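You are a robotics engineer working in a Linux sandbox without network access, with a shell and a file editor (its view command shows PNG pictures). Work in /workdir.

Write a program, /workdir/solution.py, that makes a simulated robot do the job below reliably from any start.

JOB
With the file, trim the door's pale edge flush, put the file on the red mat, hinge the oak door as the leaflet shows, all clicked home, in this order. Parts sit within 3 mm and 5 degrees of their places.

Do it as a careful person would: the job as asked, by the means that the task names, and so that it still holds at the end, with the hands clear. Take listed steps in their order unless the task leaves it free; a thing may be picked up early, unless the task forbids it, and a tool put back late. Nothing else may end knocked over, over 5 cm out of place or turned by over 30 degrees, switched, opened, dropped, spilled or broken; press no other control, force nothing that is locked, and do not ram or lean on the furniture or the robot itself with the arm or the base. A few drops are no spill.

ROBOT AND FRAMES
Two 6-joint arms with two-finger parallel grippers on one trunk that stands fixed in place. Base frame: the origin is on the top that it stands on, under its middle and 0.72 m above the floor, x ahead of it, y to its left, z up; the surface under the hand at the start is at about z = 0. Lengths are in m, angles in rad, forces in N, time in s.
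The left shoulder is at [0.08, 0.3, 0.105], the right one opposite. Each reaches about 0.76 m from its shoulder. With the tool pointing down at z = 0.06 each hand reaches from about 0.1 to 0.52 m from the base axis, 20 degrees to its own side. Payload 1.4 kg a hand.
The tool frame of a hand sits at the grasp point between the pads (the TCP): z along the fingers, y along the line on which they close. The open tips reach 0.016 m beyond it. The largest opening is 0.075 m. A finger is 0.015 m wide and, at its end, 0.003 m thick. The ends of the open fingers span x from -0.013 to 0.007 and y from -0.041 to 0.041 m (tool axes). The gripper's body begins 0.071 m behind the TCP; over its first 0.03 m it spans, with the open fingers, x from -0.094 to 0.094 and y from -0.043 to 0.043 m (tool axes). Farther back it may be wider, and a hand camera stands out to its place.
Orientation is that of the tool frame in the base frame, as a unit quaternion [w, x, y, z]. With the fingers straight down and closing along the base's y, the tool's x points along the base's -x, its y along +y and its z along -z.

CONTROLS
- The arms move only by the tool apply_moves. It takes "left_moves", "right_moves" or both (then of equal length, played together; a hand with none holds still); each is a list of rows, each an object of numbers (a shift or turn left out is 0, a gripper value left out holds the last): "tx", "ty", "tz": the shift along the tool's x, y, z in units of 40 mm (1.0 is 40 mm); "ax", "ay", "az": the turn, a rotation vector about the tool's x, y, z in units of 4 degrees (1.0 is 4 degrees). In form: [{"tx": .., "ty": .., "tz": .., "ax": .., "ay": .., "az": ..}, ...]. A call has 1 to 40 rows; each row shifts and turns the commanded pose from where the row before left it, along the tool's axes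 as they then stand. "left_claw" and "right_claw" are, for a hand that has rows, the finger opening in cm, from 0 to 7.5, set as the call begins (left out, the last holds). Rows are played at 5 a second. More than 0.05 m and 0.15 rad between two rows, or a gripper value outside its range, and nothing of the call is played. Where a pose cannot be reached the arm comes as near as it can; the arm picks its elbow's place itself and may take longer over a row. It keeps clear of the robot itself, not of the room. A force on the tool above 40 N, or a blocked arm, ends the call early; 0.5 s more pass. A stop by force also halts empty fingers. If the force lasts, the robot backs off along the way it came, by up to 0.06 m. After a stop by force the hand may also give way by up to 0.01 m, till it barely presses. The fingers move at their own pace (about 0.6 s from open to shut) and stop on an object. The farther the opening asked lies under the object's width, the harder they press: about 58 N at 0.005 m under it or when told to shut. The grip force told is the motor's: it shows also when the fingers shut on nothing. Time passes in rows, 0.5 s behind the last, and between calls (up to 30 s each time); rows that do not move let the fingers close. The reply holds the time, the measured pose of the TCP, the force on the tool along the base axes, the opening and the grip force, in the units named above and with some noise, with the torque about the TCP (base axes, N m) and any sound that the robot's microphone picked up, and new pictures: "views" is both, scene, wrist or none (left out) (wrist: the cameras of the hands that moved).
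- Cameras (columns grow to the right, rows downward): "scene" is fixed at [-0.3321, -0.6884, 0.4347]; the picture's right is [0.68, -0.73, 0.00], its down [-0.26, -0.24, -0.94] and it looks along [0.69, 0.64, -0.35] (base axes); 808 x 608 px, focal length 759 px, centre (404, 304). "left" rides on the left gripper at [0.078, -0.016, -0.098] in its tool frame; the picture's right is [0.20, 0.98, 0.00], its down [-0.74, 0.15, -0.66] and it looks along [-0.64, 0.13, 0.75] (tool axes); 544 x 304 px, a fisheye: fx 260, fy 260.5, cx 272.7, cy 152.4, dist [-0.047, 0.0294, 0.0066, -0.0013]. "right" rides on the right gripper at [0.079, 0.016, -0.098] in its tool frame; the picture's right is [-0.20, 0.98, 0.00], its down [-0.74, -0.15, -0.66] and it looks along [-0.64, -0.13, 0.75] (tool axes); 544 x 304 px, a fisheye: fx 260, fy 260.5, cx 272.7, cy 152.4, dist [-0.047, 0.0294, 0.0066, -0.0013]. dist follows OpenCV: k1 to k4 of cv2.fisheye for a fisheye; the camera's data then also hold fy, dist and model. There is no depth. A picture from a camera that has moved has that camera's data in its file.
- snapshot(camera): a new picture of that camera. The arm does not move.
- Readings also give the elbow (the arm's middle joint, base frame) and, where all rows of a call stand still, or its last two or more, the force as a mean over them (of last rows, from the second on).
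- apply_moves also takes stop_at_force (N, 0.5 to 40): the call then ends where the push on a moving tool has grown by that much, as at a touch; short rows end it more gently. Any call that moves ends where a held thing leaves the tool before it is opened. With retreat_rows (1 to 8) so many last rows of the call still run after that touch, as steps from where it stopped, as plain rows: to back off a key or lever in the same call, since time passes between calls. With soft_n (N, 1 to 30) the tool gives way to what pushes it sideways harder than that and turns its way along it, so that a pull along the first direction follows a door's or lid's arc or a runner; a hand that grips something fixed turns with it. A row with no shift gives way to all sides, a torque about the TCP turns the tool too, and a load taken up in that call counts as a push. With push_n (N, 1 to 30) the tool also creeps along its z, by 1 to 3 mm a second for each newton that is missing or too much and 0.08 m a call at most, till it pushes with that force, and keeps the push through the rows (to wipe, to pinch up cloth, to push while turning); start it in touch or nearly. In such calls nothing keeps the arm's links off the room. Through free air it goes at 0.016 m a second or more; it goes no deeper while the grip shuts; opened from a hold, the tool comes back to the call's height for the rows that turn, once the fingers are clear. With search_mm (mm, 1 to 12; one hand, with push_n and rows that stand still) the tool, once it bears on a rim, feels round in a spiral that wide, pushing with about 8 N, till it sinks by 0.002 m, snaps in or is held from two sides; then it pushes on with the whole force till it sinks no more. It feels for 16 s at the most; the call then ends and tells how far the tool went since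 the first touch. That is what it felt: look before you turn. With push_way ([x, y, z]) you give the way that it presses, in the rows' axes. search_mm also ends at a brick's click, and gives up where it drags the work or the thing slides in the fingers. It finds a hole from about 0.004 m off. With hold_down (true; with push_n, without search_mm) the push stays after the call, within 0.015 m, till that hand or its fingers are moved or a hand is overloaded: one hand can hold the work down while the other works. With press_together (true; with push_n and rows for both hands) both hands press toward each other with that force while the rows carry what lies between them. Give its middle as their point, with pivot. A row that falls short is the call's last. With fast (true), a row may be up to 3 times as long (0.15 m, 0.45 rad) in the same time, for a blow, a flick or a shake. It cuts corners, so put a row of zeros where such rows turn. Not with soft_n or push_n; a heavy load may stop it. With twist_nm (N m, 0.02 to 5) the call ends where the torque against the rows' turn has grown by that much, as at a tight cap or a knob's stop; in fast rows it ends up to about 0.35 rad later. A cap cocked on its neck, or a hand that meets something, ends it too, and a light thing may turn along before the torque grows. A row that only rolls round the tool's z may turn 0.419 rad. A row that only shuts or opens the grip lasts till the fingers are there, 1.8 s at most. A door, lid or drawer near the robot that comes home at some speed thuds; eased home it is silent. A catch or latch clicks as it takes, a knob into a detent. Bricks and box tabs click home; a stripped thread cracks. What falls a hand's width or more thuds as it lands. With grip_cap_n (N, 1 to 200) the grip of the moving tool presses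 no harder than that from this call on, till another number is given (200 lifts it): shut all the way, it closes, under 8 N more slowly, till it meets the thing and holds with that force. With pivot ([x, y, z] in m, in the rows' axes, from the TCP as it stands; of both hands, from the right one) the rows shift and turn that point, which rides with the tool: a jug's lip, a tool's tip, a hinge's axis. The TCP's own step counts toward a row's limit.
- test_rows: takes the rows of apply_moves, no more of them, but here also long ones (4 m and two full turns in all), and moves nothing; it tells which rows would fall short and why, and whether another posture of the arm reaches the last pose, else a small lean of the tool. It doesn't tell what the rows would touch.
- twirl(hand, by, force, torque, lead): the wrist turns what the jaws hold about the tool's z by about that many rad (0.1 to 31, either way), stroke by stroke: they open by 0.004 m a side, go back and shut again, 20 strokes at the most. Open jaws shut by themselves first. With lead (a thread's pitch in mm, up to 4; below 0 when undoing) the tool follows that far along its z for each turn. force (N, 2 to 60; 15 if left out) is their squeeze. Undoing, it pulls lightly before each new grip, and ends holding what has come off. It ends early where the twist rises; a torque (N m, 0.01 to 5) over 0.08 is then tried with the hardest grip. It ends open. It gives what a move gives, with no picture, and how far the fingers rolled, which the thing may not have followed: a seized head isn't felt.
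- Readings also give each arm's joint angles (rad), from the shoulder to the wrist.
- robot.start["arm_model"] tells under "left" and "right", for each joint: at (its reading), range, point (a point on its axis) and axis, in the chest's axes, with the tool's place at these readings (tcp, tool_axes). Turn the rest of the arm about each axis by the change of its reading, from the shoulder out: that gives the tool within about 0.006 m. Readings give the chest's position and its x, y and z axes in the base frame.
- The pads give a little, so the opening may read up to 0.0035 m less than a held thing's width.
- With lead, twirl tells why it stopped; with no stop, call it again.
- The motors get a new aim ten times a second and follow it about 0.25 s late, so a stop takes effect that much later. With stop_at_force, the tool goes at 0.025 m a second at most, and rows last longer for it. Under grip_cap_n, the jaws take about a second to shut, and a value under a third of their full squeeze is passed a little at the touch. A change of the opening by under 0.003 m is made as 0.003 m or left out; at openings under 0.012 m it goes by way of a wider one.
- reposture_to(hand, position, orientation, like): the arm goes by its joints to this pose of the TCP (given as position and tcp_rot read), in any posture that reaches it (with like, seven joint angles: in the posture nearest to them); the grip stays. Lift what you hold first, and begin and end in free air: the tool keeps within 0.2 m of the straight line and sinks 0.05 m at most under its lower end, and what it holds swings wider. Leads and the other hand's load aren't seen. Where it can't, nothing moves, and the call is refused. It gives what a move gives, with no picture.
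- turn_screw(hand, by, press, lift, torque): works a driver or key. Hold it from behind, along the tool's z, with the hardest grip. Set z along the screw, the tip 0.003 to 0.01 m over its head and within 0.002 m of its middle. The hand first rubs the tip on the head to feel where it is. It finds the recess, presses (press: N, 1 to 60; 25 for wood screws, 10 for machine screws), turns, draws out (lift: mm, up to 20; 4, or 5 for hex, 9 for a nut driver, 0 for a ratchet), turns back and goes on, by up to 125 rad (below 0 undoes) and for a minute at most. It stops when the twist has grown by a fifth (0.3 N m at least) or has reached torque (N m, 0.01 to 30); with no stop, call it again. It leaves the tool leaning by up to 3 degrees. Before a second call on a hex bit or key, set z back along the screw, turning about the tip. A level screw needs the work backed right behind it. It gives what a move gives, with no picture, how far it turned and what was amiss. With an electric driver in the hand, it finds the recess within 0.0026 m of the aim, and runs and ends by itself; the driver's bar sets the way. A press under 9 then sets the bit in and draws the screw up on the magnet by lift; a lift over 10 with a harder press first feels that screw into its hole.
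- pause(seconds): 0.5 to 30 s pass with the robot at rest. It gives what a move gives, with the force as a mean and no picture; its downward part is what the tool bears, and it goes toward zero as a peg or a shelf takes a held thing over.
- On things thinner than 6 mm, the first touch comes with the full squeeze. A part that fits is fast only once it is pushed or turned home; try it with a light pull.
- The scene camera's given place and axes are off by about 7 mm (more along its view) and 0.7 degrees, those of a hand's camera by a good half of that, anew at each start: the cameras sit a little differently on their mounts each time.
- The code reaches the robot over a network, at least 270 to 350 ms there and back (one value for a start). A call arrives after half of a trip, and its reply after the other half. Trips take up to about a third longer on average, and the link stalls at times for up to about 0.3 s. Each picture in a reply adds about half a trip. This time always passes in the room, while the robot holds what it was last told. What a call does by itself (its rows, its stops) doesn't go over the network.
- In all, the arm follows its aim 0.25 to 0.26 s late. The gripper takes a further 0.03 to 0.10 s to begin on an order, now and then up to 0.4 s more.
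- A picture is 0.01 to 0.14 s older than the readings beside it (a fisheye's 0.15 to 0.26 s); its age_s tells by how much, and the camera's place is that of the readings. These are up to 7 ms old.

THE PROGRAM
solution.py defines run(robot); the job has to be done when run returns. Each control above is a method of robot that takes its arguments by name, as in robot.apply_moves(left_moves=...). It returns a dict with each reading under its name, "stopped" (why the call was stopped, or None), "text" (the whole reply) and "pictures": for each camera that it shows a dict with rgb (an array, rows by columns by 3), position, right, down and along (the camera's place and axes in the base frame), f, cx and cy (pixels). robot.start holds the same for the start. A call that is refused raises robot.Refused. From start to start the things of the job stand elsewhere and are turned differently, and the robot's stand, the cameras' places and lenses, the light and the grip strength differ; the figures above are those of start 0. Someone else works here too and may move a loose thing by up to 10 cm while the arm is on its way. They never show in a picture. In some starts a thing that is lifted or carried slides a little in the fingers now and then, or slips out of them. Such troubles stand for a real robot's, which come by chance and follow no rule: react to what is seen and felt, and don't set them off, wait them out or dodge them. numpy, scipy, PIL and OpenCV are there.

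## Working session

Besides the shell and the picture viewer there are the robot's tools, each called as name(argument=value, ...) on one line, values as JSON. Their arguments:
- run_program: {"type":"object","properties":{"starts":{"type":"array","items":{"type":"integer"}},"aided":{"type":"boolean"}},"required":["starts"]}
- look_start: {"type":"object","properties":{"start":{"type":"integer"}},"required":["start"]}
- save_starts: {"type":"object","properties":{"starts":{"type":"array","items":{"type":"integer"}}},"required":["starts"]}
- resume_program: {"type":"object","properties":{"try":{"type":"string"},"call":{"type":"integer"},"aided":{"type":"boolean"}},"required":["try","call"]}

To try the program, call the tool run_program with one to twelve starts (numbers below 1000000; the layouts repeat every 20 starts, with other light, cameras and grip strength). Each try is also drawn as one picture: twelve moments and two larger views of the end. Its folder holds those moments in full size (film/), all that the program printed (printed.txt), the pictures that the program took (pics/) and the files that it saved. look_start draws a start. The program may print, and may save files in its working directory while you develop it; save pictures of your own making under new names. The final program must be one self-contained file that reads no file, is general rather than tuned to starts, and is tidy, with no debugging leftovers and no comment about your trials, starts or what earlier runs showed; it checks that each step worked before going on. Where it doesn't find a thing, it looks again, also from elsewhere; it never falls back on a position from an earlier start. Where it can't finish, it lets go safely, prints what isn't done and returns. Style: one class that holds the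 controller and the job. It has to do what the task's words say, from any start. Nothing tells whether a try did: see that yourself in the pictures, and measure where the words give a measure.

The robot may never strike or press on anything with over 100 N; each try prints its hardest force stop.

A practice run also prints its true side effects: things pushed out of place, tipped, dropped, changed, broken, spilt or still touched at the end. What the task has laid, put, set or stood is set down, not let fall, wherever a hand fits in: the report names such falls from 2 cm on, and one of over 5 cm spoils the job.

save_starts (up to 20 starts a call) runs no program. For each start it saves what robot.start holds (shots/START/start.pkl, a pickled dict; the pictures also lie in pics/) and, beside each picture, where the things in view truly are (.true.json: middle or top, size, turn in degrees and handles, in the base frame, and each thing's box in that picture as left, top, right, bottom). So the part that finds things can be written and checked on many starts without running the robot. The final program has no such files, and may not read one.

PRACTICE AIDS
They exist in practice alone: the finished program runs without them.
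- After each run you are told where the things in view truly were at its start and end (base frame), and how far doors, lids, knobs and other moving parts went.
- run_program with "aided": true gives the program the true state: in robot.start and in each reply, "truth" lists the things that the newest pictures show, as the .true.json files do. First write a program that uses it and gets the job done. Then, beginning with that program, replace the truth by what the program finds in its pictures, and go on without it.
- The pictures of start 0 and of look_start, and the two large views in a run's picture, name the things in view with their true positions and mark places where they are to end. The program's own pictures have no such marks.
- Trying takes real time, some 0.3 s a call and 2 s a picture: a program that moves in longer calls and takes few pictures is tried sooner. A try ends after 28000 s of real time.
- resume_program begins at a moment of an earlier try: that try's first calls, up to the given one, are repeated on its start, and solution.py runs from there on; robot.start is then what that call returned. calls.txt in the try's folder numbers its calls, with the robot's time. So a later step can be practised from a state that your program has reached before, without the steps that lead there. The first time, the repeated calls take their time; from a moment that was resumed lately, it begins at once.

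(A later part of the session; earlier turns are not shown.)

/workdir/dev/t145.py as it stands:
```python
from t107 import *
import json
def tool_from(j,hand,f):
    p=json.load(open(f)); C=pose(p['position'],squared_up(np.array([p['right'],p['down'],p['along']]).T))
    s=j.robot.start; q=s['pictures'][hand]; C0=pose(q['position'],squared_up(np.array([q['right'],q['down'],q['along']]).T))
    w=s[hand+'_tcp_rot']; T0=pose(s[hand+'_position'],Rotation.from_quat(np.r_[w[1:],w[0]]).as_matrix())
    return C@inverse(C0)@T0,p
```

View /workdir/pics/a.png

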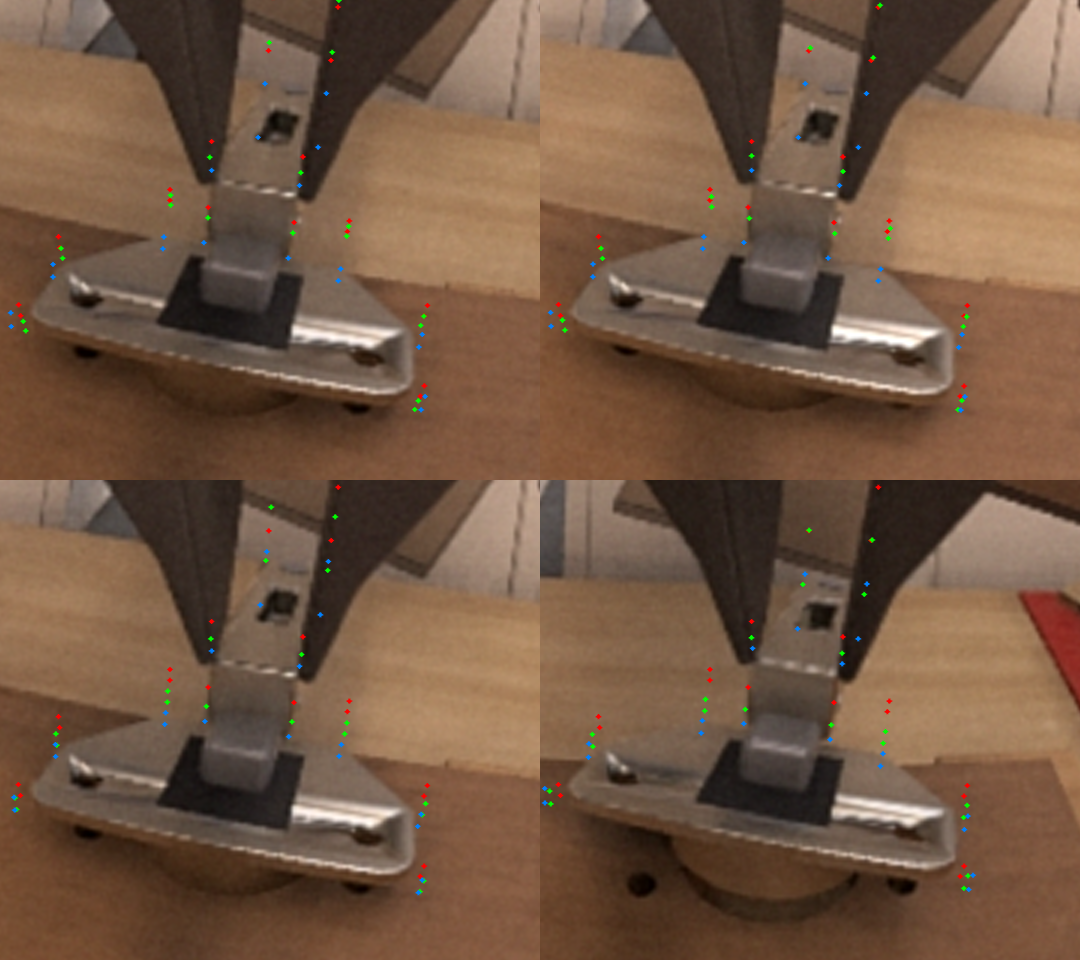

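```bash
cd /workdir; sh dev/build.sh; python dev/tidy.py; cp dev/final.py solution.py; wc -l solution.py; grep -n "def fit_held" -A75 dev/src/60_parts.py; grep -n "def check_grip" -A60 dev/src/70_handling.py
```

```text
unused function run
unused method __init__
2156 lines; longest 120 ; over 120: 0
2155 solution.py
36:    def fit_held(self, part, view):
37-        """How a hinge has shifted and turned in the fingers since it was taken, and the share that confirms it."""
38-        shape, spreads = part.shape, np.array([0.002, 0.001, 0.002, 1, 0.17, 1])
39-        window = make_window(view, apply(view.tool @ part.taken, shape.middle), shape.radius + 0.012)
40-        window.back, freedom = window.back @ view.tool, IN_FINGERS + 0.5 * np.eye(6)[1]
41-        pinched, whole = shifted(part.taken, -PINCH), shape.table[..., 6].sum(-1).mean()
42-
43-        def cost(tried):
44-            return 0.006 * whole * length(twist_between(pose(PINCH), tried @ inverse(pinched)) / spreads) ** 2
45-
46-        twists = self.random.normal(size=(4000, 6)) * spreads * (freedom > 0) * self.random.random((4000, 1)) * 1.7
47-        best, _ = fit_shape(shape, [window], nudged(pose(PINCH), twists) @ pinched, cost, self.random, freedom)
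48-        return best, fit_score(shape, [window], best[None], 2)[0] / whole
49-
50-    def fit_file(self, views):
51-        """The file's pose, by its black handle and grey blade, and how well they show."""
52-        grid, floor = self.table_grid(0.012), widened(self.floor, 6)
53-        disc = cv2.getStructuringElement(cv2.MORPH_ELLIPSE, (19, 19))
54-        dark = np.max([cv2.morphologyEx(colours[..., 0] * seen, cv2.MORPH_BLACKHAT, disc) * seen
55-                       for colours, seen in (grid_colours(view, grid) for view in views)], 0)
56-        handles = grid[widened(dark, 5) > min(0.45, 0.9 * dark.max())]
57-        places = handles[self.random.integers(len(handles), size=24000), :2]
58-        tried = np.c_[places, self.random.uniform(0, 360, 24000), 0 * places]
59-        for stage, scatter in enumerate((10, 6, 3, 1.5, 1, 0)):
60-            spots = tried[:, :3] * (1, 1, 0) + 0.135 * turn_about(EZ, tried[:, 2])[..., 0]
61-            frames = laid_file(spots, tried[:, 2], floor) @ pose(np.outer(tried[:, 3], EZ), turn_about(EY, tried[:, 4]))
62-            shares = file_match(views, frames, 0.002 * (stage > 0), 0.023) - np.abs(tried[:, 3:]) @ (30, 0.05)
63-            best = np.argsort(-shares - (file_match(views, frames, 0.006, 0.017) if stage > 1 else 0))[:40]
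64-            leans = ((self.random.random((3200, 1)) < 0.4 * (stage > 0)) * (0, 0, 0, 0.0005, 0.3)
65-                     + (0.001, 0.001, 0.4, 0, 0))
66-            tried = np.repeat(tried[best], 80, 0) + self.random.normal(size=(3200, 5)) * scatter * leans
67-        return frames[best[0]] @ pose(handle_shift(views, frames[best[0]]) * EX), shares[best[0]]
68-
69-    def known(self, name):
70-        return [part for part in self.parts if part.shape.name == name]
71-
72-    def missing(self, name):
73-        return len(self.known(name)) < (1 if name == "file" else len(HOLDERS[name]))
74-
75-    def forget(self, part):
76-        self.parts = [other for other in self.parts if other is not part]
77-
78-    def is_free(self, spot, margin, without=None):
79-        """Whether spot lies clear of known things, the robot's feet, the door's corner blocks and the leaflets."""
80-        solids = [(apply(inverse(part.pose), spot), solid.corners) for part in self.parts if part is not without
81-                  for solid in part.shape.solids]
82-        taken = any(length(point - np.clip(point, corners.min(0), corners.max(0))) < margin
83-                    for point, corners in solids)
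84-        on_plate = any((np.abs(spot - self.foot(hand))[:2] < (0.045, 0.108)).all() for hand in HANDS)
85-        on_block = length(np.abs(spot - (DOOR_X, 0, DOOR_TOP)) - (*DOOR_HALF, 0)) < 0.022
86-        from_pole = apply(self.board, spot)[:2]
87-        return not (taken or on_plate or on_block or spot[0] > 0.17 or from_pole[0] < 0 or length(from_pole) < 0.06)
88-
89-    def candidates(self, shape, views, lost_at):
90-        """Poses in which the views may show such a thing, the likeliest first."""
91-        if shape.name == "file":
92-            frame, share = self.fit_file(views)
93-            return [frame] if share > 0.18 else []
94-        grid, spread = self.table_grid(0.012), 0.028 if shape.name == "hinge" else 0.011
95-        patches = [patch for view in views for patch in blobs(view, grid, 1 if shape.name == "pin" else -1)]
96-        homes = [pose((*middle, BOARD_TOP)) for middle in HOLDERS[shape.name]]
97-        spots = [(apply(frame, shape.middle), 0.002, [frame]) for frame in homes]
98-        for spot in lost_at + [spot for _, spot in sorted(patches, key=lambda patch: -patch[0])]:
99-            if (all(length(spot - other) > spread for other, _, hints in spots if not hints)
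100-                    and self.is_free(spot, 0.007)):
101-                spots.append((spot, spread, []))
102-        fits, ground = [], widened(self.ground(), 2)
103-        for spot, reach, hints in spots[:18]:
104-            shown = [in_sight(view, ring(spot + 0.006 * EZ, 0.014, 8)[0]).mean() for view in views]
105-            near = sorted((length(view.frame[:3, 3] - spot) / shown[i], i)
106-                          for i, view in enumerate(views) if shown[i] > 0.3)
107-            near = [views[i] for distance, i in near[:3] if distance < 1.35 * near[0][0]]
108-            if near and not any(length(apply(frame, shape.middle) - spot) < shape.radius
109-                                for share, frame in fits if share > 0.2):
110-                frame, share = self.fit_near(shape, near, ground, spot, reach, hints)
111-                if share > -0.02 and not hints:
139:    def check_grip(self, hand):
140-        """Looks where the hand is, and how a hinge or the file sits in it; the fingers hide smaller parts."""
141-        part, view = self.arms[hand].held, self.look(hand)
142-        if part.shape.name == "file":
143-            close = Record(**dict(vars(view), frame=self.mount(hand)))
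144-            part.creep, part.in_hand, _ = best_turn(part.shape, close, PINCH, EY, part.taken, np.arange(-30, 30.1, 1))
145-            self.note("creep", part.creep)
146-        elif part.shape.name == "hinge":
147-            found, share = self.fit_held(part, view)
148-            self.note("in hand", part, found, share)
149-            part.in_hand = found if share > 0.1 else part.in_hand
150-        return view
151-
152-    def hover(self, hand, frame):
153-        """Brings the held thing to frame, checked by a look; returns the last view, or None if it cannot."""
154-        part, view = self.arms[hand].held, None
155-        for go, options in [(self.travel, {})] + 2 * [(self.move, dict(picture=True, rest=2))]:
156-            if not go(hand, frame @ inverse(part.in_hand), **options) or not self.holds(hand):
157-                self.shunned += [(hand, frame @ inverse(part.in_hand))] * self.holds(hand)
158-                return None
159-            view = self.check_grip(hand)
160-            miss = twist_between(frame, self.held_pose(hand))
161-            if length(miss[:3]) < 0.006 and length(miss[3:]) < 0.07:
162-                break
163-        return view
164-
165-    def bear(self, hand, frame, forces, **options):
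166-        """Presses with the held thing's lowest point, which is meant to be as in frame."""
167-        part = self.arms[hand].held
168-        lowest = (part.in_hand[:3, 3]
169-                  + part.in_hand[:3, 2] * part.shape.corners[:, 2].min() * (frame[..., 2, 2].min() > 0.9))
170-        return self.press(hand, lowest, frame @ inverse(part.in_hand), forces, **options) and self.holds(hand)
171-
172-    def put_down(self, hand, frame):
173-        """Sets the held thing down on level ground; tells whether it got there."""
174-        part = self.arms[hand].held
175-        if not self.holds(hand) or self.hover(hand, shifted(frame, 0.012 * EZ)) is None:
176-            return False
177-        if not self.move(hand, shifted(frame, 0.001 * EZ) @ inverse(part.in_hand), step=0.005):
178-            return False
179-        self.bear(hand, frame, np.outer((2.5, 4), -EZ), rest=2)
180-        self.let_go(hand, 0.004)
181-        return True
182-
183-    def sweeps(self, part):
184-        """Ways to push a thing along the ground: the shifts, and how awkward the thing would be to take after each."""
185-        shape, room, middle = part.shape, self.room(part), apply(part.pose, part.shape.middle)
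186-        angles, distances = combinations(np.arange(0.0, 360, 15), (0.025, 0.05))
187-        shifts = turn_about(EZ, angles)[..., 0] * distances[:, None]
188-        core = middle + (apply(part.pose, shape.corners) - middle) * (0.7, 0.7, 1)
189-        gaps = gap_under(room[0], core + np.linspace(0.3 * shifts, shifts, 6)[:, :, None])
190-        shifts = shifts[(gaps.min(0) > -0.002) & (gaps.max(0) < 0.006)]
191-        spun = pose(middle, turn_about(EZ, np.array([-30.0, 0, 30]))) @ shifted(part.pose, -middle)
192-        frames = np.vstack([part.pose[None], shifted(spun, shifts[:, None]).reshape(-1, 4, 4)])
193-        costs = np.min([(self.grip_costs(hand, shape, frames, room)[0] + shape.grips.costs).min(1)
194-                        for hand in HANDS], 0)
195-        reach = length(middle + shifts - self.foot(self.nearest_hands(middle)[0]))
196-        return shifts, np.minimum(costs[1:], 12).reshape(-1, 3) @ (0.2, 0.6, 0.2) + 30 * np.abs(reach - 0.28)
197-
198-    def sweep_starts(self, part, shifts, costs):
199-        """Poses of the fingertips behind a thing, their strokes for these shifts, and what they cost with each hand."""
```

```bash
cd /workdir; cat dev/t146.py; grep -n "def seat_hinge\|def seek_hole\|def fit_hinge\|def put_hinge\|check_grip" dev/src/*.py
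```

```text
from t145 import *
import glob
S=load('/workdir/runs/053_start2015/state.pkl')
class R: pass
r=R(); r.start=dict(S[0]); r.Refused=Exception
j=Exp(r,resume='/workdir/runs/052_start2015/ck_trim.pkl'); arm=j.arms['left']
j.note=lambda *a:None
part=min(j.known('hinge'),key=lambda p:p.pose[1,3]); seat=pose((CUP_X,-CUP_Y,DOOR_TOP))
j.parts=[p for p in j.parts if p.shape.name!='file']
q=j.best_plan(part,seat); G=part.shape.grips.frames[q.grip]; print('plan',q.cost,tp(part.pose@G),tp(q.target@G),mm(G[:3,3]))
part.width,part.grip=.015,inverse(G); part.in_hand=part.taken=part.grip; arm.held=part
ims=[]
def show(v,Fs):
    im=big(v,3)
    for F,c in Fs:
        for s in part.shape.solids[1:5:3]: dots(im,v,apply(v.tool@F,s.corners),3,c,2)
    ims.append(im[::-1,::-1][380:860,560:1100].copy())
for n in ('180','187','213','293'):
    f=f'/workdir/runs/0{"53" if n=="187" else "51"}_start2015/pics/{n}_left'
    T,p=tool_from(j,'left',f+'.json'); p['rgb']=cv2.imread(f+'.png')[:,:,::-1].copy()
    qj=j.unchain(arm,T); a=np.zeros(7); a[arm.used]=qj; w=Rotation.from_matrix(T[:3,:3]).as_quat()
    j.reading=dict(S[0]); j.reading.update({'left_joint angles':a,'left_position':T[:3,3],'left_tcp_rot':np.r_[w[3],w[:3]],'pictures':{'left':p}})
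    arm.strain=0.; v=DoorJob.look(j,'left'); print(n,'tool',mm(v.tool[:3,3]),tp(v.tool))
    for k in range(3):
        F,sh=j.fit_held(part,v); H=v.tool@F; print('   fit',tw(part.taken,F),'share %.2f'%sh,ps(H),tw(seat,H))
    sc=[]
    for ang in np.arange(-30,31,3.):
        best=(-9,)
        Fs=nudged(pose(PINCH),np.c_[combinations(np.arange(-6,6.1,.5)/1e3,[-.0005,0,.0005],np.arange(-6,6.1,.5)/1e3,[0],[np.radians(ang)],[0])])@shifted(part.taken,-PINCH) if 0 else nudged(pose(PINCH),np.stack(combinations(np.arange(-8,8.1,.5)/1e3,[-.0005,0,.0005],np.arange(-8,8.1,.5)/1e3,[0],[np.radians(ang)],[0]),1))@shifted(part.taken,-PINCH)
        W=make_window(v,apply(v.tool@part.taken,part.shape.middle),part.shape.radius+.012); W.back=W.back@v.tool
        s=fit_score(part.shape,[W],Fs,2)/part.shape.table[...,6].sum(-1).mean(); sc.append((ang,s.max(),Fs[s.argmax()]))
    print('   scan',' '.join('%d:%.2f'%x[:2] for x in sc)); b=max(sc,key=lambda x:x[1])[2]; print('   best',tw(part.taken,b),tw(seat,v.tool@b))
    show(v,[(part.taken,(255,0,0)),(F,(0,255,0)),(b,(0,128,255))])
save('a.png',grid(ims,2))
dev/src/70_handling.py:139:    def check_grip(self, hand):
dev/src/70_handling.py:159:            view = self.check_grip(hand)
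dev/src/70_handling.py:248:    def seek_hole(self, hand, mouth, way):
dev/src/70_handling.py:294:        self.check_grip(hand)
```

```bash
cd /workdir; sed -n 200,330p dev/src/70_handling.py; ls dev/src; cat dev/src/8*.py | sed -n 1,260p
```

```text
        corners, middle = apply(part.pose, part.shape.corners), apply(part.pose, part.shape.middle)
        which, gaps, yaws, pitches, rolls = combinations(np.arange(len(shifts)), (0.008, 0.016),
                                                         np.arange(0.0, 360, 20),
                                                         (-35.0, -20, 0, 20, 40, 55), (-25.0, 0, 25))
        ways, tools = unit(shifts[which]), tool_pose((0, 0, 0), yaws, pitches) @ pose(rotation=turn_about(EX, rolls))
        tips = self.gripper_points(tools, FORK)[:, self.gripper.points[:, 2] == TIP[2]]
        spots = middle - ways * (gaps + ((middle - corners) @ ways.T).max(0))[:, None] - tips.mean(1)
        spots[:, 2] = corners[:, 2].min() + 0.002 - tips[..., 2].min(1)
        starts, strokes = shifted(tools, spots), shifts[which] + ways * (gaps[:, None] - 0.005)
        totals = np.array([sum(self.pose_costs(hand, shifted(starts, share * strokes), FORK, room)
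                               for share, room in ((0, self.room()), (0.5, self.room(part)), (1, self.room(part))))
                           for hand in HANDS])
        return starts, strokes, totals / 4 + costs[which] + 50 * gaps + np.abs(rolls) / 40

    def sweep(self, part):
        """Pushes a thing that no grip suits with the fingertips, towards a place where it is easier to take."""
        shifts, costs = self.sweeps(part)
        order = np.argsort(costs)
        for some in (order[first:first + 16] for first in range(0, len(order), 16)):
            starts, strokes, totals = self.sweep_starts(part, shifts[some], costs[some])
            for side, best in zip(*np.unravel_index(np.argsort(totals, None)[:100:20], totals.shape)):
                hand, start = HANDS[side], starts[best]
                if np.isfinite(totals[side, best]) and self.travel(hand, self.backed_off(start, 0.03), FORK):
                    self.note("sweep", hand, start, strokes[best], totals[side, best])
                    self.shunned.append((hand, start))
                    self.look(hand)
                    if (self.move(hand, self.backed_off(start, 0.01), start, step=0.008)
                            and self.settle(hand, start, 0.001, 2) < 0.004):
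                        self.move(hand, *shifted(start, np.linspace(0, strokes[best], 8)), step=0.004)
                    self.move(hand, self.backed_off(self.tool(hand), 0.03), step=0.008)
                    return

    # ------------------------------------------------------------------ putting parts into their holes

    def rub(self, hand, frame, way, reach, lines=(0, 0), slack=0.0):
        """Three strokes of the held part, to reach along way from frame and back, which go across from line to line.

        Slack is how much farther the arm has to aim than the part is to go. Returns the part's offset from frame.
        """
        axes, sides = np.array([way, np.cross(EZ, way), EZ]), np.repeat((1, -1, 1), 4)
        path = np.c_[sides * (reach * np.tile((-0.3, 0.4, 1, 1), 3) + slack), np.linspace(*lines, 12), 0 * sides]
        self.bear(hand, shifted(frame, path @ axes), np.outer(1.5 * sides, way) - 4.5 * EZ)
        return self.held_pose(hand)[:3, 3] - frame[:3, 3]

    def correct_grip(self, hand, error):
        """Takes it that the held part is not where it seems to be, but error short of that."""
        self.arms[hand].held.in_hand = inverse(self.tool(hand)) @ shifted(self.held_pose(hand), -error)

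    def seek_hole(self, hand, mouth, way):
        """Feels for the hole with the held part, whose pose at the hole's mouth is given; tells whether it sank in.

        A pin is first set down beside its hole, which shows how far it stands out of the fingers. If it
        then hardly moves, it has met the hole at once, and the next try starts from what that tells.
        """
        part, across = self.arms[hand].held, np.cross(EZ, way)
        start = shifted(mouth, -0.004 * way * (part.shape.name == "pin"))
        if not self.move(hand, shifted(start, -0.001 * EZ) @ inverse(part.in_hand), step=0.006):
            return False
        if part.shape.name == "pin":
            self.bear(hand, start, np.outer((3, 5.5), -EZ), rest=1, picture=True)
            self.look(hand)
            self.note("touch", hand, start)
            self.correct_grip(hand, (self.held_pose(hand)[:3, 3] - start[:3, 3]) * EZ)
        lines = np.array([-0.6, 0.6, 1.8, -0.6, -1.8, -3, 0, 2, 3.2, 4.4, 0, -3, -4.4]) / 1000
        lead, slack, misses = np.zeros(3), 0.0, []
        for count, (line, next_line) in enumerate(zip(lines, lines[1:])):
            side, reach = (-1) ** count, min(0.002 + 0.001 * count, 0.004)
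            miss = self.rub(hand, shifted(mouth, lead), side * way, reach,
                            (side * line, side * next_line), slack) + lead
            self.note("rub", hand, mouth, way, (side * reach, next_line), slack, lead)
            if self.clicked or not self.holds(hand) or length(miss[:2]) > 0.011:
                return self.clicked
            if miss[2] < -SUNK[part.shape.name]:
                back = self.rub(hand, shifted(mouth, miss), -side * way, 0.002)
                self.note("back", back * 1000)
                self.correct_grip(hand, (miss + back / 2) * (1, 1, 0))
                return self.clicked or length(back[:2]) < 0.0045 and length((miss + back / 2)[:2]) < 0.0065
            misses.append(miss * (1, 1, 0))
            if (part.shape.name == "pin" and count == 4
                    and np.ptp(np.array(misses) @ np.c_[way, across], axis=0).max() < 0.0043):
                self.correct_grip(hand, np.mean(misses, 0))
                return False
            error = (miss - side * reach * way - next_line * across) * (1, 1, 0)
            slack = np.clip(slack - 0.4 * side * error @ way, -0.002, 0.005)
            lead = np.clip(lead - 0.6 * error + 0.25 * (error @ way) * way, -0.006, 0.006)
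        return False

    def shake(self, hand, frame, way, force):
        """Shakes the held part about frame, quickly along way and slowly across it, and looks where it then is."""
        k = np.arange(21)
        quick = force * (-1) ** (k // 2) * np.clip(np.minimum((k - 1) / 4, (20 - k) / 5), 0, 1)
        slow, down = force * np.sin(np.pi * k / 10), np.interp(k, (14, 20), (4.5, 7))
        self.bear(hand, frame, np.c_[quick, slow, down] @ np.array([way, np.cross(EZ, way), -EZ]), rest=1, picture=True)
        self.note("drift", hand, frame)
        self.check_grip(hand)
        self.note("shake", hand, frame)

    def push_home(self, hand, name, spot, tool):
        """Pushes down ever harder with that spot of the tool until the part clicks, and eases off again."""
        for force in PUSHES[name]:
            if self.clicked or not self.press(hand, spot, tool, np.outer(force - np.array([6, 3, 0]), -EZ), rest=3):
                break
            self.note("push", hand, tool, force)
        self.press(hand, spot, tool, np.outer((12, 7, 3), -EZ), rest=1)

    def work_home(self, hand, seat, way):
        """Shakes the held part down its hole and pushes it, unless the tool leans too far; tells whether it sits."""
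        part = self.arms[hand].held
        for swing in (1.2, 1.7):
            if self.clicked or not self.holds(hand):
                break
            level = 0 if part.shape.name == "hinge" else max(self.held_pose(hand)[2, 3] - seat[2, 3], 0)
            self.shake(hand, shifted(seat, level * EZ), way, swing)
            frame = self.held_pose(hand)
            if part.shape.name == "hinge":
                if length(frame[:3, 3] - seat[:3, 3]) < 0.004 and frame[2, 2] > np.cos(np.radians(5)):
                    return self.holds(hand)
            elif self.clicked or self.tool(hand)[2, 2] > UPRIGHT:
                break
            else:
                tool = pose(frame[:3, 3], seat[:3, :3]) @ inverse(part.in_hand)
                self.push_home(hand, part.shape.name, part.in_hand[:3, 3], tool)
        return self.clicked

    def tap_home(self, part, seat):
        """Pushes with shut fingertips on a part that stands in its hole; tells whether it clicked."""
        top = seat[:3, 3] + part.shape.corners[:, 2].max() * EZ - 0.005 * EX * (part.shape.name == "cover")
        plan = self.plan(part, seat, False)
        hand, rotation = plan.hand, (plan.target @ part.shape.grips.frames[plan.grip])[:3, :3]
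        tip = TIP - 0.0045 * (1 + np.clip(10 * rotation[2, 0], -1, 1)) * EX
        tool = pose(top + 0.004 * EZ, rotation) @ pose(-tip)
00_head.py
10_geometry.py
20_pictures.py
30_shapes.py
40_arms.py
45_moves.py
47_room.py
50_sight.py
60_parts.py
70_handling.py
80_job.py
    # ------------------------------------------------------------------ the job

    def put_aside(self, hand):
        """Leaves what the hand holds on the nearest free place; looks for it if it has slipped out."""
        part, spot = self.arms[hand].held, self.tool(hand)[:3, 3]
        if part is None:
            return
        frames = np.array([part.pose] + self.resting_poses(part)[0])
        costs = self.pose_costs(hand, frames @ inverse(part.in_hand),
                                part.width + FINGER_ROOM[part.shape.name], self.room())
        costs += 10 * length(frames[:, :3, 3] - spot) + 2 * length(twist_between(self.held_pose(hand), frames)[:, 3:])
        for frame in frames[np.argsort(costs)[:3]]:
            if self.holds(hand) and self.leave(hand, frame):
                return
        if self.holds(hand):
            gap = gap_under(self.ground(), apply(self.held_pose(hand), part.shape.outline))
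            self.move(hand, shifted(self.tool(hand), -max(gap, 0) * EZ), step=0.008)
        spot, self.fallen = self.tool(hand)[:3, 3], True
        self.let_go(hand)
        self.find_again(part, spot)

    def leave(self, hand, frame):
        in_cup = self.arms[hand].held.shape.name == "hinge" and frame[2, 3] > DOOR_TOP - 0.003 and frame[2, 2] > 0.9
        return self.insert(hand, frame) if in_cup else self.put_down(hand, frame)

    def reach_for(self, part, seat):
        """Plans a thing's way to seat and brings the hand over it; returns the plan, or None if no grip suits."""
        height = np.clip(part.pose[2, 3] - seat[2, 3], 0.003, 0.008)
        for _ in range(5):
            if part.in_hole:
                part.pose = seat
                plan = self.plan(part, seat, False)
                part.pose = shifted(plan.target, height * EZ)
            else:
                plan = self.best_plan(part, seat)
                part.pose = part.pose @ plan.twin
            self.note("plan", part, plan)
            if not np.isfinite(plan.cost) or self.reach(plan.hand, part, plan.grip):
                return plan if np.isfinite(plan.cost) else None
        return None

    def advance(self, part, seat):
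        """Takes a loose thing one stage on its way to seat, and leaves the hand empty; tells whether it is there."""
        if part.misses > 5:
            self.forget(part)
            self.find([part.shape.name], left_out=[apply(part.pose, part.shape.middle)])
            return False
        if not part.sharp and not self.examine(part):
            self.find_again(part, part.pose[:3, 3])
            return False
        offset = part.pose[:3, 3] - seat[:3, 3]
        part.in_hole |= (part.shape.name in PUSHES and length(offset[:2]) < 0.003
                         and offset[2] < 0.009 and part.pose[2, 2] > 0.985)
        if part.in_hole and (self.clicked or part.pushes >= 4 and offset[2] < 0.002):
            if not self.clicked:
                print(f"A {part.shape.name} sits flush and goes no deeper, but it was not heard to click.")
            part.pose, part.seated = seat, True
            return True
        plan = None if part.misses == 3 and not part.in_hole else self.reach_for(part, seat)
        if plan is None:
            if part.shape.name != "file" and not part.in_hole:
                self.sweep(part)
            part.sharp, part.misses = False, part.misses + 1
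            return False
        done = self.pick(plan.hand, part, plan.grip)
        part.misses = 0 if done else part.misses + 1
        if done and plan.final and part.shape.name != "file":
            part.seated = done = self.insert(plan.hand, plan.target)
        elif done:
            done = self.leave(plan.hand, plan.target)
        self.put_aside(plan.hand)
        return done and plan.final

    def hinge_door(self):
        """Fits hinges, pins and covers in the leaflet's order; returns what is not done."""
        seats = [Record(name=name, pose=pose(np.add((CUP_X, y, DOOR_TOP), offset)), part=None, tries=0)
                 for name, offsets in SEATS.items() for y in (-CUP_Y, CUP_Y) for offset in offsets]
        last = None
        while True:
            empty = [seat for seat in seats if not any(
                part.seated and length(part.pose[:3, 3] - seat.pose[:3, 3]) < 0.005 for part in self.known(seat.name))]
            if not empty:
                return None
            seat = min((seat for seat in empty if seat.name == empty[0].name), key=lambda seat: seat.tries // 8)
            if all(part.seated for part in self.known(seat.name)):
                self.find([seat.name])
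            loose = [part for part in self.known(seat.name) if not part.seated]
            if not loose or seat.tries >= 16:
                return f"not every {seat.name} is fitted, and the steps after that are left"
            if not any(part is seat.part for part in loose):
                seat.part = min(loose, key=lambda part: self.plan(part, seat.pose, False).cost)
            self.clicked, last, seat.tries = self.clicked and seat is last, seat, seat.tries + 1
            self.advance(seat.part, seat.pose)

    def proud_places(self):
        """Where along the door's edge the pale band still stands over the top, or could not be seen."""
        ys = np.arange(-0.144, 0.145, 0.002)
        ridges, distances = np.ones(len(ys)), np.full(len(ys), 0.26)
        for y, swerve in ((-0.1, 10), (0, 20), (0.1, 25), (-0.12, -10), (0.12, -10), (-0.05, 30), (0.05, -20)):
            if (distances[np.abs(ys - y) < 0.05] >= 0.26).any():
                for view in self.views_of(np.array([EDGE_X, y, DOOR_TOP]), (swerve,), 0.18, True):
                    ridge, seen = ridge_heights(view, ys)
                    distance = length(np.stack(np.broadcast_arrays(EDGE_X, ys, DOOR_TOP), 1) - view.frame[:3, 3])
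                    nearer = seen & (distance < distances)
                    ridges[nearer], distances[nearer] = ridge[nearer], distance[nearer]
        self.note("ridges", ridges)
        return ys[np.convolve(ridges > 0.13, np.ones(9), "same") >= 7]

    def stroke_costs(self, in_hand, ends, room):
        """For strokes between the ends at each of several yaws: their cost, and the file's poses at the ends."""
        yaws, short, ys = combinations(np.arange(-27.5, 76, 5), (0, 0.01, 0.02, 0.03), ends)
        frames = shifted(filing_pose(ys, yaws), -np.outer(short, EY))
        costs = self.pose_costs("right", frames @ inverse(in_hand), 0.025, room) + 300 * short
        costs += np.abs(yaws - 45) / 80 + (np.clip(yaws - 52, 0, None) / 15) ** 2
        handle = self.shapes["file"].outline[self.shapes["file"].outline[:, 0] < FILE_GRIP - 0.02]
        costs[gap_under(room[2], apply(frames, handle)) < 0.002] = np.inf
        return costs.reshape(-1, len(ends)).sum(1), frames.reshape(-1, len(ends), 4, 4)

    def filing_grip(self, file, stretches):
        """The grip, from the handle's side, that suits both the file as it lies and the strokes; None if none does."""
        grips, room = file.shape.grips, self.room(file)
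        costs = self.grip_costs("right", file.shape, file.pose[None], room, 0)[0][0]
        usable = np.flatnonzero(np.isfinite(costs) & (grips.frames[:, 0, 0] < 0)
                                & (abs(grips.frames[:, 0, 2] - 0.4) < 0.15))
        totals = [costs[grip] + sum(min(self.stroke_costs(inverse(grips.frames[grip]), ends, room)[0].min(), 50)
                                    for ends in stretches)
                  + 30 * abs(grips.frames[grip, 0, 2] - 0.42) for grip in usable]
        return usable[np.argmin(totals)] if totals else None

    def file_stretch(self, ends):
        """Draws the held file to and fro over a stretch of the edge; tells whether the grip was still fit for it."""
        file = self.arms["right"].held
        costs, frames = self.stroke_costs(file.in_hand, ends, self.room())
        first, last = frames[costs.argmin()]
        self.note("stretch", ends, heading(first), costs.min())
        if not np.isfinite(costs.min()) or self.hover("right", shifted(first, 0.015 * EZ)) is None:
            return self.holds("right")
        if abs(file.creep) > 8:
            return False
        shares, pulls = np.array([(0, 1 / 3, 2 / 3, 1, 1, 1, 2 / 3, 1 / 3, 0, 0),
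                                  (1, 1, 1, 1, 0.7, -1, -1, -1, -1, -0.7)])
        contact, stroke = apply(file.in_hand, filing_contact(heading(first))), last[:3, 3] - first[:3, 3]
        start, pull, sound = first @ inverse(file.in_hand), 2.6, True
        self.move("right", start, step=0.008)
        for trips in [1, 1, 1] + [3] * round(0.24 / length(stroke)):
            tools = shifted(start, np.outer(np.tile(shares, trips), stroke))
            forces = np.outer(np.tile(pulls, trips), pull * EY) + (0.6, 0, -6.5)
            sound = self.press("right", contact, tools, forces) and self.holds("right")
            miss = self.held_pose("right")[:3, 3] - first[:3, 3]
            self.note("stroked", first, pull)
            if not sound or abs(miss[2]) > 0.007:
                self.shunned.append(("right", start))
                sound = False
                break
            start, pull = shifted(start, -0.6 * miss[0] * EX), np.clip(pull + 100 * miss[1], 1.5, 4)
        if self.holds("right"):
            self.move("right", shifted(self.tool("right"), 0.012 * EZ), step=0.01)
        return sound

    def find_file(self):
        """The file, where it was just seen; None if it is nowhere."""
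        for _ in range(3):
            self.find(["file"])
            for file in self.known("file"):
                if file.sharp or self.examine(file):
                    return file
                self.find_again(file, file.pose[:3, 3])
        return None

    def trim_edge(self):
        """Files the edge flush; returns what is not done."""
        bounds = np.linspace(-DOOR_HALF[1], DOOR_HALF[1], 7)
        todo = stretches = [(first - 0.005, last + 0.005) for first, last in zip(bounds, bounds[1:])]
        for _ in range(20):
            file = self.find_file()
            if file is None:
                return "the file was not found"
            grip = self.filing_grip(file, todo)
            if grip is None:
                self.advance(file, self.file_place)
            elif self.reach("right", file, grip) and self.pick("right", file, grip):
                while todo and self.file_stretch(todo[0]):
                    todo = todo[1:]
                self.put_down("right", self.file_place)
            self.put_aside("right")
            if not todo:
                places = self.proud_places()
                todo = [ends for ends in stretches if ((places > ends[0] + 0.004) & (places < ends[1] - 0.004)).any()]
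            if not todo:
                return None
        return "the edge is not flush all along"

    def put_file_back(self):
        """Makes sure that the file lies on the mat; returns what is not done."""
        for _ in range(8):
            for file in self.known("file"):
                file.sharp = False
            file = self.find_file()
            if file is None:
                return "the file was not found again"
            if (np.abs(twist_between(self.file_place, file.pose)) < (0.022, 0.028, 0.006, 0.2, 0.06, 0.2)).all():
                return None
            self.advance(file, self.file_place)
        return "the file is not on the mat"

    def do_job(self):
        """Returns what is not done, or None."""
        if not self.get_bearings():
            return "the job board was not found"
        self.find(["file"])
        self.search(list(HOLDERS), NEAR_SPOTS, (0,), [])
        trouble = self.trim_edge() or self.put_file_back()
        if trouble:
            return trouble + ", so the door is not hinged"
        self.find(list(HOLDERS))
        return self.hinge_door() or self.put_file_back()

    def run(self):
        try:
            trouble = self.do_job()
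        except self.robot.Refused as refusal:
            trouble = f"the robot refused a move ({refusal})"
        for hand in sorted(HANDS, key=lambda hand: self.arms[hand].parked):
            self.put_aside(hand)
            if self.arms[hand].sighted:
                self.park(hand)
        print(f"Not done: {trouble}." if trouble
              else "The edge is flush, the file is on the mat and the door is hinged.")


def run(robot):
    DoorJob(robot).run()
```

```bash
cd /workdir; grep -n "def fit_shape" -A32 dev/src/*.py | cut -d- -f3- ; grep -n "def fit_score" -A25 dev/src/*.py| cut -d- -f3-; grep -n "^PINCH\|^IN_FINGERS" dev/src/*.py; grep -n "def make_window" -A25 dev/src/*.py| cut -d- -f3-
```

```text
dev/src/30_shapes.py:306:def fit_shape(shape, windows, frames, cost, random, freedom=np.ones(6), stages=((0, 40), (1, 14), (2, 5), (2, 2))):
    """Climbs from the best of these poses to the one that suits the windows; returns it and its score."""
    for stage, (level, keep) in enumerate(stages):
        scores = fit_score(shape, windows, frames, level) - cost(frames)
        best = np.argsort(-scores)[:keep]
        frames, scores, brood = frames[best], scores[best], 160 // len(best) + 4
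        for _ in range(8):
            sizes = 0.003 * 0.55 ** stage * random.uniform(0.3, 1, (len(frames), brood, 1)) ** 2
            twists = random.normal(size=(len(frames), brood, 6)) * sizes * np.repeat([1, 1.2 / shape.radius], 3)
            twists[:, ::2] *= (1, 1, 0, 0, 0, 1)
            middles = frames @ pose(shape.middle)
            tried = (nudged(middles[:, None], twists * freedom) @ pose(-shape.middle)).reshape(-1, 4, 4)
            results = (fit_score(shape, windows, tried, level) - cost(tried)).reshape(-1, brood)
            better = results.max(1) > scores
            frames[better] = tried[np.arange(len(frames)) * brood + results.argmax(1)][better]
            scores = np.maximum(scores, results.max(1))
    return frames[scores.argmax()], scores.max()


def rest_guesses(shape, rest, spot, spread, count, floor, random):
    """Poses in which the part might lie within spread of spot."""
    leans = random.normal(size=(count, 3)) * (0.28, 0.28, 0) * (random.random((count, 1)) < 0.5)
    rotations = turn_about(EZ, random.uniform(0, 360, count)) @ turn(leans) @ rest
    middles = spot + random.uniform(-spread, spread, (count, 3))
    return dropped(shape, pose(middles - rotations @ shape.middle, rotations), floor)


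def levelled(shape, frame):
    """A fitted pose without the small lean that a fit leaves; a round part's y axis is laid level."""
    if len(shape.twins) > 2:
        side = unit(np.cross(frame[:3, 2], EZ + 1e-5 * EX))
        frame = pose(frame[:3, 3], np.c_[np.cross(side, frame[:3, 2]), side, frame[:3, 2]])
    ups = shape.ups @ frame[:3, :3].T
dev/src/30_shapes.py:281:def fit_score(shape, windows, frames, level):
    return sum(np.dot((1, -0.3), edge_match(shape, window, frames, level)) for window in windows)


def best_turn(shape, view, pivot, axis, frame, angles, boxes=()):
    """The one of the angles (degrees) about axis through pivot that suits the view best, that pose and its share."""
    frames = pose(pivot, turn_about(axis, angles)) @ shifted(frame, -pivot)
    middles = apply(frames, shape.middle)
    windows = [make_window(view, middles.mean(0), shape.radius + length(np.ptp(middles, axis=0)) / 2, boxes)]
    best = np.argmax(sum(fit_score(shape, windows, frames, level) for level in (1, 2))
                     - 0.3 * np.abs(angles).clip(0, 30))
    return (angles[best], frames[best],
            fit_score(shape, windows, frames[[best]], 2)[0] / shape.table[..., 6].sum(-1).mean())


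def rest_cost(shape, frames, floor, ground):
    """Counts against poses that sink into the floor, float or hang over the ground, lean or are upside down."""
    corners, give = apply(frames, shape.corners), 0.06 * shape.radius
    gaps = (-gap_under(floor, corners) - give, gap_under(ground, corners) - give,
            gap_under(ground, frames[:, None, :3, 3]) - 0.018)
    lean = np.degrees(np.arccos((frames[:, 2, :3] @ shape.ups.T).max(1).clip(-1, 1)))
    faults = (2000, 1000, 2000) @ np.clip(gaps, 0, 0.008) + np.minimum(lean / 3, 3) + 2 * (frames[:, 2, 2] < -0.9)
    return shape.radius * 80 * faults


def fit_shape(shape, windows, frames, cost, random, freedom=np.ones(6), stages=((0, 40), (1, 14), (2, 5), (2, 2))):
dev/src/30_shapes.py:238:def make_window(view, spot, radius, boxes=(BOARD_BOX, DOOR_BOX)):
    """What a view shows round spot, as a plain camera would see it: edge maps at three blurs.

    A map holds the way to the paler side, as long as the edge is sure, and how far the sight reaches.
    """
    eye, focal = view.frame[:3, 3], 300.0
    along = unit(spot - eye)
    right = unit(np.cross(view.frame[:3, 1], along))
    frame = pose(eye, np.c_[right, np.cross(along, right), along])
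    half = int(min(focal * radius / length(spot - eye), 160)) + 6
    steps = np.arange(-half, half + 1) / focal
    rays = plane_grid(steps, steps, 1.0).transpose(1, 0, 2) @ frame[:3, :3].T
    pixels = project(view, eye + rays)
    colours = sample(view.rgb, pixels, mode=cv2.INTER_CUBIC).astype(np.float32)
    light = cv2.GaussianBlur(colours, (0, 0), 5) + 12
    reach = np.min([box_entry(eye, rays, *box) for box in boxes], 0).clip(0, 2) + 0.001 if boxes else 2
    free = 1 - cv2.dilate(sample(view.gripper, pixels, 1, cv2.INTER_NEAREST), np.ones((5, 5), np.uint8))
    maps = []
    for blur in (3.0, 1.7, 0.9):
        smooth = cv2.GaussianBlur(colours, (0, 0), blur)
        slope = (cv2.Scharr(smooth, -1, 1, 0) + 1j * cv2.Scharr(smooth, -1, 0, 1)) * (blur + 1) / 16 / light
        way = np.sqrt((slope ** 2).mean(-1))
        way *= np.where((way * slope[..., 2].conj()).real < 0, -1, 1) * free
        way /= cv2.dilate(np.abs(way), np.ones((int(3 * blur) | 3,) * 2, np.uint8)) + 0.05
        maps.append(np.dstack([way.real, way.imag, reach * free]).astype(np.float32))
    return Record(back=inverse(frame), focal=focal, half=half, maps=maps)
```

```bash
cd /workdir; sed -n 330,400p dev/src/70_handling.py; grep -n "PINCH =\|IN_FINGERS =" dev/src/*.py; cat dev/t145.py | head -30; grep -n "in hand" runs/051_start2015/printed.txt | head; ls runs/053_start2015 runs/052_start2015; grep -n "^def _\|def note" dev/*.py | head
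```

```text
        tool = pose(top + 0.004 * EZ, rotation) @ pose(-tip)
        for swing in (0.8, 1.6):
            if self.clicked or not np.isfinite(plan.cost) or not self.travel(hand, shifted(tool, 0.018 * EZ), 0):
                break
            self.look(hand)
            self.settle(hand, shifted(tool, 0.008 * EZ), 0.001, 2)
            k = np.arange(14)
            rub = swing * np.c_[(-1) ** (k // 2), (-1) ** (k // 3), 0 * k] * (k < 12)[:, None]
            touched = self.move(hand, tool, step=0.004) and self.press(hand, tip, tool, rub - 7 * EZ, rest=1)
            miss = apply(self.tool(hand), tip) - top
            self.note("tap", miss * 1000)
            if touched and length(miss[:2]) < 0.005 and miss[2] > -0.003:
                self.push_home(hand, part.shape.name, tip, tool)
            self.move(hand, shifted(tool, 0.025 * EZ), step=0.01)
        return self.clicked

    def withdraw(self, hand):
        k = np.arange(11)
        frames = shifted(self.held_pose(hand), np.outer(k, 0.0015 * EZ))
        part, forces = (self.arms[hand].held,
                        np.c_[0.7 * (-1) ** k, 0.7 * (-1) ** (k // 2), 2 + 0 * k] * (k < 8)[:, None])
        self.press(hand, part.in_hand[:3, 3], frames @ inverse(part.in_hand), forces)

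    def insert(self, hand, seat):
        """Puts the held part into its hole and home; tells whether it sits. A part that is stuck is never pulled."""
        part = self.arms[hand].held
        name, again = part.shape.name, part.in_hole
        self.clicked, part.pushes = self.clicked and again, again * (part.pushes + 1)
        cup = np.array([CUP_X, np.sign(seat[1, 3]) * CUP_Y, seat[2, 3]])
        way = EX if name == "hinge" else unit(seat[:3, 3] - cup)
        for _ in range(3):
            if not again:
                mouth = shifted(seat, -part.shape.corners[:, 2].min() * EZ)
                view = self.hover(hand, shifted(mouth, 0.009 * EZ))
                yaw = self.hinge_yaw(view, cup[1]) if view and name == "pin" else 0.0
                if view is None or yaw is None:
                    return False
                mouth = shifted(mouth, (turn_about(EZ, yaw) - np.eye(3)) @ (seat[:3, 3] - cup))
            if again or self.seek_hole(hand, mouth, way):
                home, upright = self.work_home(hand, seat, way), self.tool(hand)[2, 2] < UPRIGHT
                if home or name != "hinge":
                    self.let_go(hand)
                    part.pose, part.in_hole = seat, name != "hinge"
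                    return home or self.clicked or (upright or again) and self.tap_home(part, seat)
            if not self.holds(hand):
                return False
            self.withdraw(hand)
        return False

    def hinge_yaw(self, view, y):
        """How far the hinge in the cup at y is turned (degrees); None if it has to be seated anew."""
        cup = np.array([CUP_X, y, DOOR_TOP])
        hinge = min(self.known("hinge"), key=lambda hinge: length(hinge.pose[:3, 3] - cup))
        if any(pin.seated and length(pin.pose[:3, 3] - cup) < 0.04 for pin in self.known("pin")):
            return 0.0
        yaw, hinge.pose, share = best_turn(hinge.shape, view, cup, EZ, pose(cup), np.arange(-70, 70.1, 0.5))
        self.note("yaw", y, yaw, share)
        hinge.seated = abs(yaw) < 12 and share > 0.05
        return yaw if hinge.seated else None
dev/src/00_head.py:80:TIP, PINCH = np.array([0.006, 0.0, 0.016]), np.array([0.0, 0.0, 0.011])
dev/src/00_head.py:95:FORK, IN_FINGERS = 0.007, np.array([1, 0, 1, 0, 1, 0])
from t107 import *
import json
def tool_from(j,hand,f):
    p=json.load(open(f)); C=pose(p['position'],squared_up(np.array([p['right'],p['down'],p['along']]).T))
    s=j.robot.start; q=s['pictures'][hand]; C0=pose(q['position'],squared_up(np.array([q['right'],q['down'],q['along']]).T))
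    w=s[hand+'_tcp_rot']; T0=pose(s[hand+'_position'],Rotation.from_quat(np.r_[w[1:],w[0]]).as_matrix())
    return C@inverse(C0)@T0,p
runs/052_start2015:
calls.txt
ck_trim.pkl
film
film.png
log.pkl
pics
printed.txt
prof
solution.py
trace.txt
v001.pkl
v002.pkl
v003.pkl
v004.pkl
v005.pkl
v006.pkl
v007.pkl
v008.pkl
v009.pkl
v010.pkl
v011.pkl
v012.pkl
v013.pkl
v014.pkl
v015.pkl
v016.pkl
v017.pkl
v018.pkl
v019.pkl
v020.pkl
v021.pkl
v022.pkl
v023.pkl
v024.pkl
v025.pkl
v026.pkl
v027.pkl
v028.pkl
v029.pkl
v030.pkl
v031.pkl
v032.pkl
v033.pkl
v034.pkl
v035.pkl
v036.pkl
v037.pkl
v038.pkl
v039.pkl
v040.pkl
v041.pkl
v042.pkl
v043.pkl
v044.pkl
v045.pkl
v046.pkl

runs/053_start2015:
calls.txt
film
film.png
pics
printed.txt
solution.py
state.pkl
dev/e34.py:39:between('60_parts.py','    def candidates(','    def note(','''    def candidates(self, shape, views, lost_at):
dev/exp.py:53:    def note(s,what,*a):
dev/job.py:1556:    def note(self, *a):
dev/t105.py:6:    def note(s,w,*a): s.got=a
dev/t106.py:6:    def note(s,w,*a): print(w,a[0],ps(a[1]@pose(TIP)),tp(a[1]),'->',mm(a[2],0),'%.1f'%a[3])
dev/t110.py:7:    def note(s,w,*a):
dev/t19.py:8:    def note(name,spot,F,share,n):
dev/tidy.py:3:s=re.sub(r'\n    def note\(self, \*a\):\n        pass\n','',s)
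```

View /workdir/dev/pics/a.png

```text
The path /workdir/dev/pics/a.png does not exist. Please provide a valid path.
```

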